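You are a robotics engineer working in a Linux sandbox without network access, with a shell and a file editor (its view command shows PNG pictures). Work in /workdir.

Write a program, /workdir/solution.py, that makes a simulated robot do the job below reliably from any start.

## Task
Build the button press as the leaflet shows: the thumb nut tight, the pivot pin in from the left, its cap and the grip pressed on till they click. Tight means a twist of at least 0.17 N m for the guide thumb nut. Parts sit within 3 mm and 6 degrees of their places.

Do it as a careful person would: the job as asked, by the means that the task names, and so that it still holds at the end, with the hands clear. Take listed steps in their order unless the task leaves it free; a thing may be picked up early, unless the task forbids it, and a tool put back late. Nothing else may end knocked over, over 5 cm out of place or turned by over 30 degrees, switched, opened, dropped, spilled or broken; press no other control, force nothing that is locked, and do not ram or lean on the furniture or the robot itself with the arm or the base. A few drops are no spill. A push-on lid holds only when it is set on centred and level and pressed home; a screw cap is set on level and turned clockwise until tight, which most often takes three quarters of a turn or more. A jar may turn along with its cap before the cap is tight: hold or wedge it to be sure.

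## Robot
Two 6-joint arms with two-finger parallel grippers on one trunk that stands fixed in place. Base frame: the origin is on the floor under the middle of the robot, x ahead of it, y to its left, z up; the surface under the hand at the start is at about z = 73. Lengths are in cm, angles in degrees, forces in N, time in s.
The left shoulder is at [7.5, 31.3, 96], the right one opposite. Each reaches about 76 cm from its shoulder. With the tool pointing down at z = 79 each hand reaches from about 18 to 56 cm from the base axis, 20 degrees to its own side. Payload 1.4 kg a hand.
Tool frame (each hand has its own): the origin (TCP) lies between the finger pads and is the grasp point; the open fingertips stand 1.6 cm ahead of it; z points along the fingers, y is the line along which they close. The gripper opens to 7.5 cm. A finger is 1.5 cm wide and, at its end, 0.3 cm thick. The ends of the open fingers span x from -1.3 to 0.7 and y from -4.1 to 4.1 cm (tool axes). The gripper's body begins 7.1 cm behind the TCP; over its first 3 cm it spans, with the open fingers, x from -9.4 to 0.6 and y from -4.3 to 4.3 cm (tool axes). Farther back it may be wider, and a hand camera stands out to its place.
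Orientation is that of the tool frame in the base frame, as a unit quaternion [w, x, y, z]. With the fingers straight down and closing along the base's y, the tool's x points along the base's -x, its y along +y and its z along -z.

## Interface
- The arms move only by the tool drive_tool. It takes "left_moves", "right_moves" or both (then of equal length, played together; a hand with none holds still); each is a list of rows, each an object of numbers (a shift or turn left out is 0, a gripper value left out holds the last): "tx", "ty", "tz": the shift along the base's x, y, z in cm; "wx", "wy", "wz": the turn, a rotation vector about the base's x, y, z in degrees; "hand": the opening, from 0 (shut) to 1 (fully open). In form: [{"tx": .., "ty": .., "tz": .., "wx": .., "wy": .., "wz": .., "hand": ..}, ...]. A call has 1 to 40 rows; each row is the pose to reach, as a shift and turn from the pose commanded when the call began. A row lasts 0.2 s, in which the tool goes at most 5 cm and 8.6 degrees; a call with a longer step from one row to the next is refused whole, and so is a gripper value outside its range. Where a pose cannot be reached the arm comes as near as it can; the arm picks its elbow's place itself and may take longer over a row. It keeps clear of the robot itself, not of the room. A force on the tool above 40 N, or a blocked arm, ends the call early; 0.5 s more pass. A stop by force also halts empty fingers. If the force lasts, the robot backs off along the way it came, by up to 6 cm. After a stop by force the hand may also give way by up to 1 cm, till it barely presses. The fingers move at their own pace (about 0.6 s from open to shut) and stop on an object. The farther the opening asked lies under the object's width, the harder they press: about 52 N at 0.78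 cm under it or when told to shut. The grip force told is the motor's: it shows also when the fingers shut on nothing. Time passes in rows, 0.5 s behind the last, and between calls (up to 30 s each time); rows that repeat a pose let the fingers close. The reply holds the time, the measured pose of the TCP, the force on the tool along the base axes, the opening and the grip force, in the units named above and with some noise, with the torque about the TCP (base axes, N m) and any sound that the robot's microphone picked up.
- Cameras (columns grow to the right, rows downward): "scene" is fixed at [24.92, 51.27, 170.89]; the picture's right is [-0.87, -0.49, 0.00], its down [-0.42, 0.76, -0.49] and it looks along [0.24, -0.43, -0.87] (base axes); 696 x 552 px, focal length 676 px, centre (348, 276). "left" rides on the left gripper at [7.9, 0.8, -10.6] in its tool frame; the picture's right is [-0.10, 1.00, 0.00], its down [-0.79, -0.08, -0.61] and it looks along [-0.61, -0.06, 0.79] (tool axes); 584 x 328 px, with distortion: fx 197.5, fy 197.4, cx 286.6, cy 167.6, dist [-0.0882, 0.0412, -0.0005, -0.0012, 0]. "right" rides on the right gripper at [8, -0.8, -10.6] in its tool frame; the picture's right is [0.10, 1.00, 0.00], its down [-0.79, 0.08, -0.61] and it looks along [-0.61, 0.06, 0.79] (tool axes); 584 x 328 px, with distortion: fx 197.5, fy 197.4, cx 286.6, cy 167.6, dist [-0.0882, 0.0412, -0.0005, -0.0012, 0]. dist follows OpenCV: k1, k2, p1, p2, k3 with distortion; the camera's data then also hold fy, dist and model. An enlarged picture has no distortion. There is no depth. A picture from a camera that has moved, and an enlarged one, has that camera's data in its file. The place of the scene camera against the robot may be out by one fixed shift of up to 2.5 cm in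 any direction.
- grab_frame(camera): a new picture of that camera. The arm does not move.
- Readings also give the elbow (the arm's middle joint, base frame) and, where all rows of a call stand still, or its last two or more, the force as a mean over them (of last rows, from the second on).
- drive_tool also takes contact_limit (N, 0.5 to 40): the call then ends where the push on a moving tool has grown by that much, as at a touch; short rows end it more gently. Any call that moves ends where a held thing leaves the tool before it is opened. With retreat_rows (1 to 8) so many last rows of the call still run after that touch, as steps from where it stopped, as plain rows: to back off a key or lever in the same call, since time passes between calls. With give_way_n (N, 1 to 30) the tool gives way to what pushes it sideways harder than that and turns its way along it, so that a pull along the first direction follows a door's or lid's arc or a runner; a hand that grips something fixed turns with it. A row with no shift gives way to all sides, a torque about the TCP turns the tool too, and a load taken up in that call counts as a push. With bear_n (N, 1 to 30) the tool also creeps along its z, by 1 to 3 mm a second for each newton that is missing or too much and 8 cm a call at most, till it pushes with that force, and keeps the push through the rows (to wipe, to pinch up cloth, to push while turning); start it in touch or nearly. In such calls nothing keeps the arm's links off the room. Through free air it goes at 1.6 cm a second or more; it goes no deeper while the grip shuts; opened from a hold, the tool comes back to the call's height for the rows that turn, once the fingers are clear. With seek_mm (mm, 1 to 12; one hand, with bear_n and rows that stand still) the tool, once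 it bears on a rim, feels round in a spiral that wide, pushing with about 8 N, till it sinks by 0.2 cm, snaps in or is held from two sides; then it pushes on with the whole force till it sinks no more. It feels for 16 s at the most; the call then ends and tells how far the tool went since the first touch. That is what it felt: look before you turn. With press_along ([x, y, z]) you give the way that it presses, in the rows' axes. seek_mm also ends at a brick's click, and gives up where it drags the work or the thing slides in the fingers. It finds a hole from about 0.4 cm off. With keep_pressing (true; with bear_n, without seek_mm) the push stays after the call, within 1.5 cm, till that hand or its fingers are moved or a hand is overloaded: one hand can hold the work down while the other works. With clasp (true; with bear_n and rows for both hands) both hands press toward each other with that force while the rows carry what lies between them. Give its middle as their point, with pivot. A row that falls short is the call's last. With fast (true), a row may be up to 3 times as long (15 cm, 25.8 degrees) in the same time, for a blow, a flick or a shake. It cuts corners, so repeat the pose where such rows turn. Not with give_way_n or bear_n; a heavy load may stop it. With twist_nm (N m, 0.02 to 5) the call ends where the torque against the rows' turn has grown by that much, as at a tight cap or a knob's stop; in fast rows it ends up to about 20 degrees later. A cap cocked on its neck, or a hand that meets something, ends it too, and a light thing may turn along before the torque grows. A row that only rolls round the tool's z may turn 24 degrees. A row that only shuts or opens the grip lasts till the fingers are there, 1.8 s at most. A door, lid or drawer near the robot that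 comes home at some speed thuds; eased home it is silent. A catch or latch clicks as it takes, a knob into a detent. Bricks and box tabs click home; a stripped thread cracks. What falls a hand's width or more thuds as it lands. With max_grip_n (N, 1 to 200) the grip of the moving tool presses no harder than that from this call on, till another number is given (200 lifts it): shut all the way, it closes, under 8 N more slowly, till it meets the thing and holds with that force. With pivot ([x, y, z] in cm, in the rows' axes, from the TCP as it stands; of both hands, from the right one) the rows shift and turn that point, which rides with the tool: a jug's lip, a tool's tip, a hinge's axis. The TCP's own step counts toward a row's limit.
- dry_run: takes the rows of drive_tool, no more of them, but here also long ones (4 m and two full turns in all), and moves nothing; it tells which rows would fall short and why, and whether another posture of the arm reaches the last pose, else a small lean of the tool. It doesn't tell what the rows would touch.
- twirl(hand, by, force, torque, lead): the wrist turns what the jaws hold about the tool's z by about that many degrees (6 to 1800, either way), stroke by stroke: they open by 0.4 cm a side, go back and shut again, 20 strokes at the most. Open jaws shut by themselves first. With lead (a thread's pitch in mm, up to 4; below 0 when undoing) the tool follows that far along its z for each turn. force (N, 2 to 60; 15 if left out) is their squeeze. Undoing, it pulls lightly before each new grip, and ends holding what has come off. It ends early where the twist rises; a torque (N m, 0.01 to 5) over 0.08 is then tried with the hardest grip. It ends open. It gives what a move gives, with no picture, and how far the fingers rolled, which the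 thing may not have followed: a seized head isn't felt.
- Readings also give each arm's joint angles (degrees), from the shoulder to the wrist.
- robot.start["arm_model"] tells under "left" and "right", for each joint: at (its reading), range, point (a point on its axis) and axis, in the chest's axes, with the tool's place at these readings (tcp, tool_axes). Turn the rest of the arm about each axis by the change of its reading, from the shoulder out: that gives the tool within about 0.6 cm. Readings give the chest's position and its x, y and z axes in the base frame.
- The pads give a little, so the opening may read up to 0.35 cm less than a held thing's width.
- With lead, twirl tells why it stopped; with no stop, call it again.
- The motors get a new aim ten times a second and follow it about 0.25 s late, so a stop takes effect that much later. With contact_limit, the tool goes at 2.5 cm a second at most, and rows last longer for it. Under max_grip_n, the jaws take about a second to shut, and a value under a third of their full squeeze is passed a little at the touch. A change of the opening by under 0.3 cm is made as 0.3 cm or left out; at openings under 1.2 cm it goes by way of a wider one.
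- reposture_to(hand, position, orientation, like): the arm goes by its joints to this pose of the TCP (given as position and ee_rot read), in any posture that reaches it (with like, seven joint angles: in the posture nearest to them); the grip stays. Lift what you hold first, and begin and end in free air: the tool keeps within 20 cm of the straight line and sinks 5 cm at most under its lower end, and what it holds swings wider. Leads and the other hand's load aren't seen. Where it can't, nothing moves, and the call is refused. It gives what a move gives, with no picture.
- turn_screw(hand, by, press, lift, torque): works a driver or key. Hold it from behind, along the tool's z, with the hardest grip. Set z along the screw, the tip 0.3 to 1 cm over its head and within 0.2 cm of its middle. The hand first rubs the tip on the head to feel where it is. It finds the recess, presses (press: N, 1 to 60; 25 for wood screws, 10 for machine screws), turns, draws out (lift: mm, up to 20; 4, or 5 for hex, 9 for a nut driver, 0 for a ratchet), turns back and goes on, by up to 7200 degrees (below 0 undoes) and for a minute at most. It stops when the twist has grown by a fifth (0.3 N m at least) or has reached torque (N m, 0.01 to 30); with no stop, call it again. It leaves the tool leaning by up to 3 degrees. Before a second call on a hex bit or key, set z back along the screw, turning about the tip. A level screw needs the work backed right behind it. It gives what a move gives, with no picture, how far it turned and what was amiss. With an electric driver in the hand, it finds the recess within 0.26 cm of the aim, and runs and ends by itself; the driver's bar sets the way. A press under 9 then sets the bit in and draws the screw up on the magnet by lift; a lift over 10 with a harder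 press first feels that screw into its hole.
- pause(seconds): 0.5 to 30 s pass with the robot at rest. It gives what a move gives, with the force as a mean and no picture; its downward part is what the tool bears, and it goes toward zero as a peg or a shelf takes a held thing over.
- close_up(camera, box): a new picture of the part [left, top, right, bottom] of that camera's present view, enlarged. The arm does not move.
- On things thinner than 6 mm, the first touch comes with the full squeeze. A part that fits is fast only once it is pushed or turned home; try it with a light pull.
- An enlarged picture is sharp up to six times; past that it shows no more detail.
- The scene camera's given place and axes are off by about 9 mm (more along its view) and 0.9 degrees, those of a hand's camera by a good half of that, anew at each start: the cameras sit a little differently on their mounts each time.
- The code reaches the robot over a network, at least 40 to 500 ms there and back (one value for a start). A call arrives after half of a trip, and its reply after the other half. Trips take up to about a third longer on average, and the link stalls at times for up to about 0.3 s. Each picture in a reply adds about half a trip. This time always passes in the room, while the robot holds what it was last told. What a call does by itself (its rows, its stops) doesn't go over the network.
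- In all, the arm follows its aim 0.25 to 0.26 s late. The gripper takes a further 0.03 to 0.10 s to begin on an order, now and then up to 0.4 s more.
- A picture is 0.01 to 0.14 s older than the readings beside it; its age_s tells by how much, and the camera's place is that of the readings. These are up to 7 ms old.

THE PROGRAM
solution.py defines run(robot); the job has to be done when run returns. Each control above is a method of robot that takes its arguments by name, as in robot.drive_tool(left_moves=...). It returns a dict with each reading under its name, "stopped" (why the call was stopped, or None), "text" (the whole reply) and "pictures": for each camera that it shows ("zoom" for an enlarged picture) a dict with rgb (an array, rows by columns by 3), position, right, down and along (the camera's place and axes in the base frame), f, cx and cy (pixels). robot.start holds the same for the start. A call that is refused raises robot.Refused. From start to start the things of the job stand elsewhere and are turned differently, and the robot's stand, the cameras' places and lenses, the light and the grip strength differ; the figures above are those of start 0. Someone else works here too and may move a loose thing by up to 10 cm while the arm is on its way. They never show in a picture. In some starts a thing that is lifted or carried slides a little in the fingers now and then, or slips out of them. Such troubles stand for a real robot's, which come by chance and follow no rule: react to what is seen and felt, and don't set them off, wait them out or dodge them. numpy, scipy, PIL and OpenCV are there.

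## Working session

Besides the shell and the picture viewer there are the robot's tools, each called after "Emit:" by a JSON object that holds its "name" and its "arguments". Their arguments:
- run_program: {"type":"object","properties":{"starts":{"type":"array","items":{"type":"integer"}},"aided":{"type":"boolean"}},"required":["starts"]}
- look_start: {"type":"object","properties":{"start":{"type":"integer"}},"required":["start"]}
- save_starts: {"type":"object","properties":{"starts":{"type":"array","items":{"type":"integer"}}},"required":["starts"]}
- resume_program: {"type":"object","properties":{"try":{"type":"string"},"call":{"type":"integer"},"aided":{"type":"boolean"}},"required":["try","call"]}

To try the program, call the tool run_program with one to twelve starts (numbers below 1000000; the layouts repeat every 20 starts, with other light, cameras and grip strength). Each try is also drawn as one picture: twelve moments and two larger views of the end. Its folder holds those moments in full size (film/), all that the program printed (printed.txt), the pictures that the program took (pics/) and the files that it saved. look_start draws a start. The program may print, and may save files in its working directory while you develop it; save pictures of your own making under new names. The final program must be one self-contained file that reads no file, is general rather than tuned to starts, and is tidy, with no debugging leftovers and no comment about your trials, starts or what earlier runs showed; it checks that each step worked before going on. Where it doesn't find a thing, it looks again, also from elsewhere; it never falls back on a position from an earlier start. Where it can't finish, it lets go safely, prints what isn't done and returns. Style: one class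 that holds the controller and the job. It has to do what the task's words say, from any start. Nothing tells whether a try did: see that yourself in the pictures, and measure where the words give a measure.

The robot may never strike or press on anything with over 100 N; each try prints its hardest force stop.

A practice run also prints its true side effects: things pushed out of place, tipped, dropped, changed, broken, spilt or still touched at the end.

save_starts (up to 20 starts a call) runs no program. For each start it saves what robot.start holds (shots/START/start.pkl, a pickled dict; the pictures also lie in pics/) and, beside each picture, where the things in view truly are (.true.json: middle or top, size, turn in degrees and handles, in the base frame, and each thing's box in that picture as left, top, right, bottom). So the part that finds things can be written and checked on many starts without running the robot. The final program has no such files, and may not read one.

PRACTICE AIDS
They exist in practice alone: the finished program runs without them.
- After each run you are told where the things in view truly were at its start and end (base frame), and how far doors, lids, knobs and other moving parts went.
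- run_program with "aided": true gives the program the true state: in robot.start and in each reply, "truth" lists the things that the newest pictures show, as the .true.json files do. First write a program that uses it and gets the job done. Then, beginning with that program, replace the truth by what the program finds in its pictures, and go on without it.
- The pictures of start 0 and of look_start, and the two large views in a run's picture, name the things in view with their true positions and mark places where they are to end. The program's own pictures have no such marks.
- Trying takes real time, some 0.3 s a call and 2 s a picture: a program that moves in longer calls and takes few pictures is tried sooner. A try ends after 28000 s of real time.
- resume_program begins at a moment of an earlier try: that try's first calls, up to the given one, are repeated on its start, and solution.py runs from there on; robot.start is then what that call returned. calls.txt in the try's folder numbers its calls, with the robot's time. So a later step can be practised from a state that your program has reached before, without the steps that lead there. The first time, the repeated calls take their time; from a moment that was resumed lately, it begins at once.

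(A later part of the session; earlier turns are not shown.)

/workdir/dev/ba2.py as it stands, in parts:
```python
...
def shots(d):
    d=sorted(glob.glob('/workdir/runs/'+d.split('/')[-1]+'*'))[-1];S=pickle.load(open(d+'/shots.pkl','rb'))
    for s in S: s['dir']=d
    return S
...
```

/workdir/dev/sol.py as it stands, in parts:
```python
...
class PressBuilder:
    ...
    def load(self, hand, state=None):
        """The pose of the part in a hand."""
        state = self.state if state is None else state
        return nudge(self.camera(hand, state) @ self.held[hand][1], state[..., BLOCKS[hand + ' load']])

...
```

```bash
cd /workdir; grep -v "^   v\|twist\|settle" runs/046_start87/log.txt | cut -c1-200 | head -70
```

```text
[#4 t=9 real=15 cpu=4] find_frame [] None
[#45 t=94 real=103 cpu=17] find_frame [] None
[#83 t=94 real=374 cpu=71] survey 41 pics; sought ['die', 'guide', 'nut', 'bush', 'spring', 'ram', 'lever', 'pin', 'cap', 'grip', 'block'] errors {'block': 6.7, 'die': 6.9, 'pin': 6.7, 'lever': 7.4, '
[#84 t=94 real=378 cpu=71] CHECKPOINT ready call 84
[#97 t=94 real=407 cpu=76] survey 13 pics; sought [] errors {'block': 6.7, 'die': 6.9, 'pin': 6.7, 'lever': 7.4, 'grip': 7.5, 'ram': 6.6, 'bush': 6.5, 'nut': 7.2, 'guide': 7.4, 'cap': 7.2, 'spring': 7
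[#97 t=94 real=410 cpu=77] plan lever right 0 w 1.6 skew 0 cost 0.1 (array([ 49.19, -42.66]), array([0., 0., 1.]))
[#99 t=184 real=414 cpu=77] forget ['lever'] None
[#99 t=184 real=414 cpu=77] take right lever False gap 3.61 [-15.  50.  78.  53.   1. -71.]
[#116 t=206 real=460 cpu=85] refute ['lever'] None
[#116 t=206 real=460 cpu=85] inspect_loose ['lever'] None
[#168 t=256 real=540 cpu=106] inspect_loose ['lever'] None
[#168 t=256 real=540 cpu=106] survey 64 pics; sought ['lever'] errors {'block': 6.7, 'die': 6.9, 'pin': 6.8, 'grip': 7.5, 'ram': 6.6, 'bush': 6.5, 'nut': 7.2, 'guide': 7.4, 'cap': 7.2, 'spring': 7.1} 
[#168 t=256 real=540 cpu=106] plan nut right 35 w 2.53 skew 0 cost 0.0 (array([ 45., -55.]), array([0., 0., 1.]))
[#170 t=262 real=544 cpu=106] forget ['nut'] None
[#170 t=262 real=544 cpu=106] take right nut False gap 4.51 [-10.  46.  89.  11.  11.  17.]
[#187 t=285 real=569 cpu=113] refute ['nut'] None
[#187 t=285 real=569 cpu=113] inspect_loose ['nut'] None
[#239 t=338 real=645 cpu=139] inspect_loose ['nut'] None
[#239 t=338 real=645 cpu=139] survey 64 pics; sought ['nut'] errors {'block': 6.7, 'die': 6.9, 'pin': 6.8, 'grip': 7.5, 'ram': 6.6, 'bush': 6.5, 'guide': 7.4, 'cap': 7.2, 'spring': 7.1} frame [ 72.64 
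[#239 t=338 real=645 cpu=139] plan cap right 0 w 2.02 skew 0 cost 0.0 (array([ 48., -55.]), array([0., 0., 1.]))
[#241 t=344 real=649 cpu=139] forget ['cap'] None
[#241 t=344 real=649 cpu=139] take right cap False gap 4.0 [ -0.  49.  79.  51.   0. -90.]
[#258 t=365 real=671 cpu=144] refute ['cap'] None
[#258 t=365 real=671 cpu=144] inspect_loose ['cap'] None
[#263 t=374 real=679 cpu=146] inspect_loose ['cap'] None
[#263 t=374 real=679 cpu=146] survey 18 pics; sought ['cap'] errors {'block': 6.7, 'die': 6.9, 'pin': 6.7, 'grip': 7.5, 'ram': 6.6, 'bush': 6.5, 'guide': 7.4, 'spring': 7.1} frame [ 72.64 -23.7  -93.4
[#263 t=374 real=679 cpu=147] plan spring right 0 w 2.2 skew 0 cost 0.0 (array([39.,  2.]), array([0., 0., 1.]))
[#265 t=381 real=683 cpu=147] forget ['spring'] None
[#265 t=381 real=683 cpu=147] take right spring False gap 4.2 [ 13.  49.  78.  53.  -0. -93.]
[#282 t=404 real=710 cpu=155] refute ['spring'] None
[#282 t=404 real=710 cpu=155] inspect_loose ['spring'] None
[#287 t=416 real=721 cpu=160] inspect_loose ['spring'] None
[#287 t=416 real=721 cpu=160] survey 18 pics; sought ['spring'] errors {'block': 6.7, 'die': 6.9, 'pin': 6.7, 'grip': 7.5, 'ram': 6.6, 'bush': 6.5, 'guide': 7.4} frame [ 72.64 -23.7  -93.47] ([67.0, -
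[#287 t=416 real=721 cpu=160] plan lever right 0 w 1.6 skew 0 cost 0.1 (array([ 46.19, -45.66]), array([0., 0., 1.]))
[#295 t=429 real=730 cpu=161] take right lever True gap 1.6 [-10.  41. 101.  38.  -1. -76.]
[#301 t=441 real=740 cpu=161] set_down ['right'] None
[#315 t=446 real=755 cpu=165] forget ['lever'] None
[#319 t=463 real=768 cpu=170] inspect_loose ['lever'] None
[#319 t=463 real=768 cpu=170] survey 16 pics; sought [] errors {'block': 6.7, 'die': 6.9, 'pin': 6.7, 'grip': 7.5, 'ram': 6.6, 'bush': 6.5, 'guide': 7.4} frame [ 72.64 -23.7  -93.47] ([67.0, -19.5], -
[#319 t=463 real=768 cpu=170] plan nut right 15 w 2.53 skew 0 cost 0.0 (array([ 36., -40.]), array([-0.,  0.,  1.]))
[#331 t=479 real=777 cpu=171] take right nut True gap 2.35 [-2. 57. 69. 41.  1.  2.]
[#337 t=490 real=787 cpu=171] set_down ['right'] None
[#351 t=495 real=803 cpu=175] forget ['nut'] None
[#356 t=511 real=812 cpu=178] refute ['nut'] None
[#356 t=511 real=812 cpu=178] inspect_loose ['nut'] None
[#361 t=519 real=821 cpu=182] inspect_loose ['nut'] None
[#361 t=519 real=821 cpu=182] survey 20 pics; sought [] errors {'block': 6.7, 'die': 6.9, 'pin': 6.8, 'grip': 7.5, 'ram': 6.6, 'bush': 6.5, 'guide': 7.4} frame [ 72.64 -23.7  -93.47] ([67.0, -19.5], -
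[#361 t=519 real=821 cpu=182] plan cap right 0 w 2.02 skew 0 cost 0.0 (array([39.,  2.]), array([0., 0., 1.]))
[#371 t=532 real=829 cpu=182] take right cap True gap 1.88 [  6.  42.  98.  40.   1. -96.]
[#377 t=545 real=841 cpu=182] set_down ['right'] None
[#391 t=551 real=857 cpu=186] forget ['cap'] None
[#399 t=573 real=872 cpu=191] refute ['cap'] None
[#399 t=573 real=872 cpu=191] inspect_loose ['cap'] None
[#426 t=602 real=906 cpu=205] inspect_loose ['cap'] None
[#426 t=602 real=906 cpu=205] survey 45 pics; sought [] errors {'block': 6.7, 'die': 6.9, 'pin': 6.8, 'grip': 7.5, 'ram': 6.6, 'bush': 6.5, 'guide': 7.4} frame [ 72.64 -23.7  -93.47] ([67.0, -19.5], -
[#426 t=602 real=906 cpu=205] plan spring right 20 w 2.2 skew 0 cost 0.0 (array([39., 11.]), array([-0.,  0.,  1.]))
[#435 t=616 real=915 cpu=206] take right spring True gap 2.1 [ 27.  39. 103.  18.   1.   2.]
[#441 t=628 real=923 cpu=207] set_down ['right'] None
[#455 t=635 real=938 cpu=211] forget ['spring'] None
[#462 t=661 real=958 cpu=222] refute ['spring'] None
[#462 t=661 real=958 cpu=222] inspect_loose ['spring'] None
[#489 t=716 real=1031 cpu=264] inspect_loose ['spring'] None
[#489 t=716 real=1031 cpu=264] survey 44 pics; sought [] errors {'block': 6.7, 'die': 6.9, 'pin': 6.8, 'grip': 7.5, 'ram': 6.6, 'bush': 6.5, 'guide': 7.4} frame [ 72.64 -23.7  -93.47] ([67.0, -19.5], 
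[#489 t=716 real=1031 cpu=264] haul from [ 72.64 -23.7  -93.47] ([67.0, -19.5], -94.0, 0) to [ 48.76 -16.93 -88.83] 30
[#489 t=716 real=1031 cpu=264]   grasp right [ 0.   0.2 15.8] tilt 60.0 spin 180.0 15 to [ 59.02 -21.67 -94.9 ] effort 0.46
[#492 t=726 real=1038 cpu=265] hauled [ 72.64 -23.7  -93.47] ([67.0, -19.5], -94.0, 0)
[#507 t=739 real=1057 cpu=269] survey 13 pics; sought [] errors {'block': 6.7, 'die': 6.9, 'pin': 6.8, 'grip': 7.5, 'ram': 6.6, 'bush': 6.5, 'guide': 7.4} frame [ 72.64 -23.7  -93.46] ([67.0, -19.5], 
[#507 t=739 real=1057 cpu=269] haul from [ 72.64 -23.7  -93.46] ([67.0, -19.5], -94.0, 0) to [ 48.76 -16.93 -88.83] 30
[#507 t=739 real=1057 cpu=269]   grasp right [ 0.   0.2 15.8] tilt 50.0 spin 180.0 15 to [ 59.02 -21.67 -94.9 ] effort 0.46
[#510 t=754 real=1063 cpu=271] hauled [ 72.64 -23.7  -93.46] ([67.0, -19.5], -94.0, 0)
```

```bash
cd /workdir; cat > /tmp/tr.py <<'E'
import sys,pickle,numpy as np
S=pickle.load(open(f'/workdir/runs/{sys.argv[1]}/shots.pkl','rb'));last={}
for r in S:
    for n in sys.argv[2:]:
        t=r['truth'].get(n)
        if t and (n not in last or np.abs(np.subtract(t['centre'],last[n]['centre'])).max()>.15 or t.get('tilt')!=last[n].get('tilt')): print('v',r['n'],'#',r['call'],r['by'],n,t['centre'],t['yaw'],t.get('tilt'));last[n]=t
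E
python /tmp/tr.py 046_start82 'lower die' 'press frame' | tail -12; tail -22 runs/046_start82/log.txt | cut -c1-250; echo; python /tmp/tr.py 046_start93 'press frame' | head -5;  head -50 runs/046_start93/log.txt | cut -c1-150; echo;  python /tmp/tr.py 046_start87 'press frame' | head -5; head -16 runs/046_start87/log.txt | cut -c1-150
```

```text
v 0 # 3 overviews lower die [60.2, 15.4, 76.4] -63.0 0
v 0 # 3 overviews press frame [55.3, -4.8, 85.1] -90.0 0
v 102 # 151 check_frame press frame [47.3, -7.1, 85.1] -80.0 0
v 115 # 171 see_held lower die [59.8, 15.5, 77.8] -63.0 1
v 116 # 173 see_held lower die [51.0, 38.0, 75.7] -22.0 1
v 117 # 180 take lower die [51.3, 37.8, 74.3] -22.0 0
v 119 # 188 see_held lower die [50.8, 37.6, 76.2] -22.0 1
v 120 # 191 look_at_frame lower die [42.7, -5.9, 80.3] 68.0 1
v 122 # 197 look_at_frame lower die [42.7, -6.0, 80.1] 68.0 2
v 124 # 205 look_at_frame lower die [42.8, -6.1, 79.0] 68.0 1
v 126 # 213 look_at_frame lower die [42.8, -6.1, 78.9] 68.0 0
   v428 right frame ok 0.68 [-0.  0.  0.  0. -0.  0.]
   v429 right held True 0.67 [-0.01  0.01 -0.01] [-0.27  0.01  0.31]
   v430 right focus lever True 0.67 [ 0.07  0.01 -0.02  0.29  0.31 -2.  ]
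   v431 left frame ok 0.57 [ 0.  0. -0. -0. -0. -0.]
   v432 left held True 0.70 [ 0.   -0.   -0.01] [ 0.13 -0.01 -0.14]
   v433 left focus lever None 0.00 [ 0.07  0.01 -0.03  0.31  0.31 -2.  ]
[#966 t=1442 real=1815 cpu=190] leave ['right'] None
   v434 right frame ok 0.63 [ 0. -0.  0.  0. -0.  0.]
   v435 right focus grip True 0.78 [ 0.43  0.13  0.14 -0.98  1.19 -0.31]
[#970 t=1446 real=1820 cpu=192] see_seated ['grip'] True
   v436 right frame ok 0.55 [-0.  0.  0. -0. -0.  0.]
   v437 left frame ok 0.65 [ 0.01  0.   -0.   -0.   -0.   -0.01]
   settle in 4
   press True l at [ -0.63 -13.55  22.86] q [-80.  37.  88.  54.  59. -91.] maxlead [6.3 0.1 1.2 1.  6.5 0.3] r at [11.11 -5.12  5.16] q [ 14.  31. 114.  22.   7. -20.] maxlead [0.2 4.9 3.9 1.  4.1 0.9]
   press True l at [ -0.79 -13.73  22.87] q [-80.  37.  89.  54.  60. -91.] maxlead [7.5 0.6 1.3 2.1 8.1 0.5] r at [11.38 -5.14  5.21] q [ 13.  31. 115.  21.   8. -19.] maxlead [0.  6.2 4.4 1.7 6.3 0.7]
   ! #987 drive_tool stopped in row 6 (right hand): the force on the tool passed its limit at 40 N (the readings are from after the stop); the commanded pose is now the measured one ['heard: snap', 'stopped in row 6 (right hand): the force on the too
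   press False l at [ -0.98 -12.84  22.91] q [-79.  37.  88.  55.  59. -90.] maxlead [8.3 0.6 1.5 1.1 9.4 0.6] r at [10.65 -5.14  5.16] q [ 14.  31. 114.  22.   8. -20.] maxlead [0.  8.5 5.2 2.8 8.2 1.3]
[#987 t=1488 real=1891 cpu=195] press ['left', 'right'] None
[#991 t=1494 real=1902 cpu=195] snap_grip [] True
[#991 t=1494 real=1902 cpu=195] DONE grip (array([ -0.12, -11.24,  22.6 ]), 90, -83.0)
[#991 t=1494 real=1902 cpu=195] CHECKPOINT grip call 991
[#994 t=1508 real=1909 cpu=196] END

v 0 # 3 overviews press frame [66.9, -31.0, 85.1] -81.0 0
v 207 # 296 check_frame press frame [59.6, -25.2, 85.1] -71.0 0
v 218 # 320 check_frame press frame [55.8, -21.5, 85.1] -66.0 0
v 230 # 344 check_frame press frame [51.0, -15.4, 85.1] -54.0 0
v 242 # 367 check_frame press frame [45.2, -10.7, 85.1] -86.0 0
   v1 scene frame ok 0.67 [-0.2  -1.31  0.02  0.    0.01  0.1 ]
[#4 t=11 real=16 cpu=4] find_frame [] None
   v4 left frame FAILED 0.31 [0. 0. 0. 0. 0. 0.]
   v5 left frame FAILED 0.30 [0. 0. 0. 0. 0. 0.]
   v6 left frame FAILED 0.31 [0. 0. 0. 0. 0. 0.]
   v7 left frame FAILED 0.31 [0. 0. 0. 0. 0. 0.]
   v8 left frame FAILED 0.33 [0. 0. 0. 0. 0. 0.]
   v9 left frame FAILED 0.29 [0. 0. 0. 0. 0. 0.]
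   v10 left frame FAILED 0.30 [0. 0. 0. 0. 0. 0.]
   v11 left frame FAILED 0.30 [0. 0. 0. 0. 0. 0.]
   v12 left frame FAILED 0.31 [0. 0. 0. 0. 0. 0.]
   v13 left frame FAILED 0.30 [0. 0. 0. 0. 0. 0.]
   v14 left frame FAILED 0.30 [0. 0. 0. 0. 0. 0.]
[#28 t=42 real=52 cpu=13] recover [Trouble('the left camera does not see the frame')] None
   v15 scene frame ok 0.60 [-0.01 -0.01 -0.    0.    0.    0.03]
[#29 t=42 real=55 cpu=14] recover [Trouble('the left camera does not see the frame')] None
   v16 scene frame ok 0.60 [ 0.01 -0.01 -0.    0.    0.    0.02]
   v18 left frame FAILED 0.36 [0. 0. 0. 0. 0. 0.]
   v19 left frame FAILED 0.32 [0. 0. 0. 0. 0. 0.]
   v20 left frame FAILED 0.23 [0. 0. 0. 0. 0. 0.]
   v21 left frame FAILED 0.23 [0. 0. 0. 0. 0. 0.]
   v22 left frame FAILED 0.22 [0. 0. 0. 0. 0. 0.]
   v23 left frame FAILED 0.24 [0. 0. 0. 0. 0. 0.]
   v24 left frame FAILED 0.23 [0. 0. 0. 0. 0. 0.]
   v25 left frame FAILED 0.22 [0. 0. 0. 0. 0. 0.]
   v26 left frame FAILED 0.27 [0. 0. 0. 0. 0. 0.]
   v27 left frame FAILED 0.28 [0. 0. 0. 0. 0. 0.]
   v28 left frame FAILED 0.22 [0. 0. 0. 0. 0. 0.]
[#53 t=67 real=101 cpu=22] recover [Trouble('the left camera does not see the frame')] None
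   v29 scene frame ok 0.62 [ 0.02  0.02  0.   -0.    0.    0.02]
   v31 left frame FAILED 0.32 [0. 0. 0. 0. 0. 0.]
   v32 left frame ok 0.44 [ 0.62 -4.4  -0.   -0.01  0.   -1.05]
   v33 left frame ok 0.61 [ 0.16 -0.32 -0.03  0.01 -0.01  0.04]
   v34 left frame ok 0.61 [-0.02 -0.01 -0.01  0.   -0.    0.01]
   v35 left frame ok 0.62 [ 0.05 -0.07  0.   -0.   -0.    0.02]
   v36 left frame ok 0.61 [ 0.   -0.02 -0.    0.   -0.    0.01]
   v38 right frame ok 0.65 [-0.54  0.83 -0.01 -0.   -0.    0.49]
   v39 right frame ok 0.61 [ 0.15 -0.21 -0.19  0.01  0.03 -0.14]
   v40 right frame ok 0.60 [-0.1   0.2   0.03 -0.04 -0.02  0.32]
   v41 right frame ok 0.66 [-0.02 -0.03  0.08 -0.04 -0.   -0.06]
   v42 right frame ok 0.60 [-0.   -0.03  0.06 -0.05 -0.04 -0.05]
   v44 scene frame ok 0.68 [-0.  0. -0. -0.  0.  0.]
[#129 t=225 real=546 cpu=122] inspect_loose ['cap'] None
[#131 t=227 real=548 cpu=123] inspect_loose ['nut'] None
[#144 t=246 real=574 cpu=134] inspect_loose ['guide'] None
[#212 t=297 real=651 cpu=156] inspect_loose ['spring'] None
[#214 t=301 real=653 cpu=156] inspect_loose ['bush'] None
[#214 t=301 real=653 cpu=156] survey 124 pics; sought ['die', 'guide', 'nut', 'bush', 'spring', 'ram', 'lever', 'pin', 'cap', 'grip', 'block'] errors 
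[#215 t=301 real=655 cpu=156] CHECKPOINT ready call 215
   v169 scene frame ok 0.68 [ 0. -0. -0. -0.  0. -0.]

v 0 # 3 overviews press frame [62.1, -14.6, 85.1] -94.0 0
v 3 # 7 see_fingers press frame [67.0, -19.5, 85.1] -94.0 0
v 431 # 543 look_at_frame press frame [67.1, -19.5, 85.1] -94.0 1
v 433 # 546 check_frame press frame [67.0, -19.5, 85.1] -94.0 0
   v1 scene frame ok 0.66 [ 0.28  0.59  0.02 -0.01  0.01 -0.03]
[#4 t=9 real=15 cpu=4] find_frame [] None
   v4 left frame FAILED 0.28 [0. 0. 0. 0. 0. 0.]
   v5 left frame FAILED 0.29 [0. 0. 0. 0. 0. 0.]
   v6 left frame FAILED 0.29 [0. 0. 0. 0. 0. 0.]
   v7 left frame FAILED 0.28 [0. 0. 0. 0. 0. 0.]
   v8 left frame FAILED 0.28 [0. 0. 0. 0. 0. 0.]
   v9 left frame FAILED 0.21 [0. 0. 0. 0. 0. 0.]
   v10 left frame ok 0.73 [ 4.    2.66  0.02  0.   -0.02  0.53]
   v11 left frame ok 0.67 [-0.33  0.28  0.01 -0.06 -0.05 -0.41]
   v12 left frame ok 0.68 [-0.05  0.13  0.11 -0.06 -0.01 -0.12]
   v13 left frame ok 0.62 [-0.06  0.13 -0.05 -0.02 -0.07 -0.13]
   v14 left frame ok 0.57 [-0.05  0.02 -0.05  0.01 -0.01 -0.02]
   v16 right frame ok 0.72 [ 0.13 -0.03 -0.01 -0.   -0.   -0.07]
   v17 right frame ok 0.67 [ 0.13 -0.06 -0.07 -0.05  0.03  0.05]
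   v18 right frame ok 0.71 [ 0.04  0.03 -0.06  0.03 -0.02 -0.05]
```

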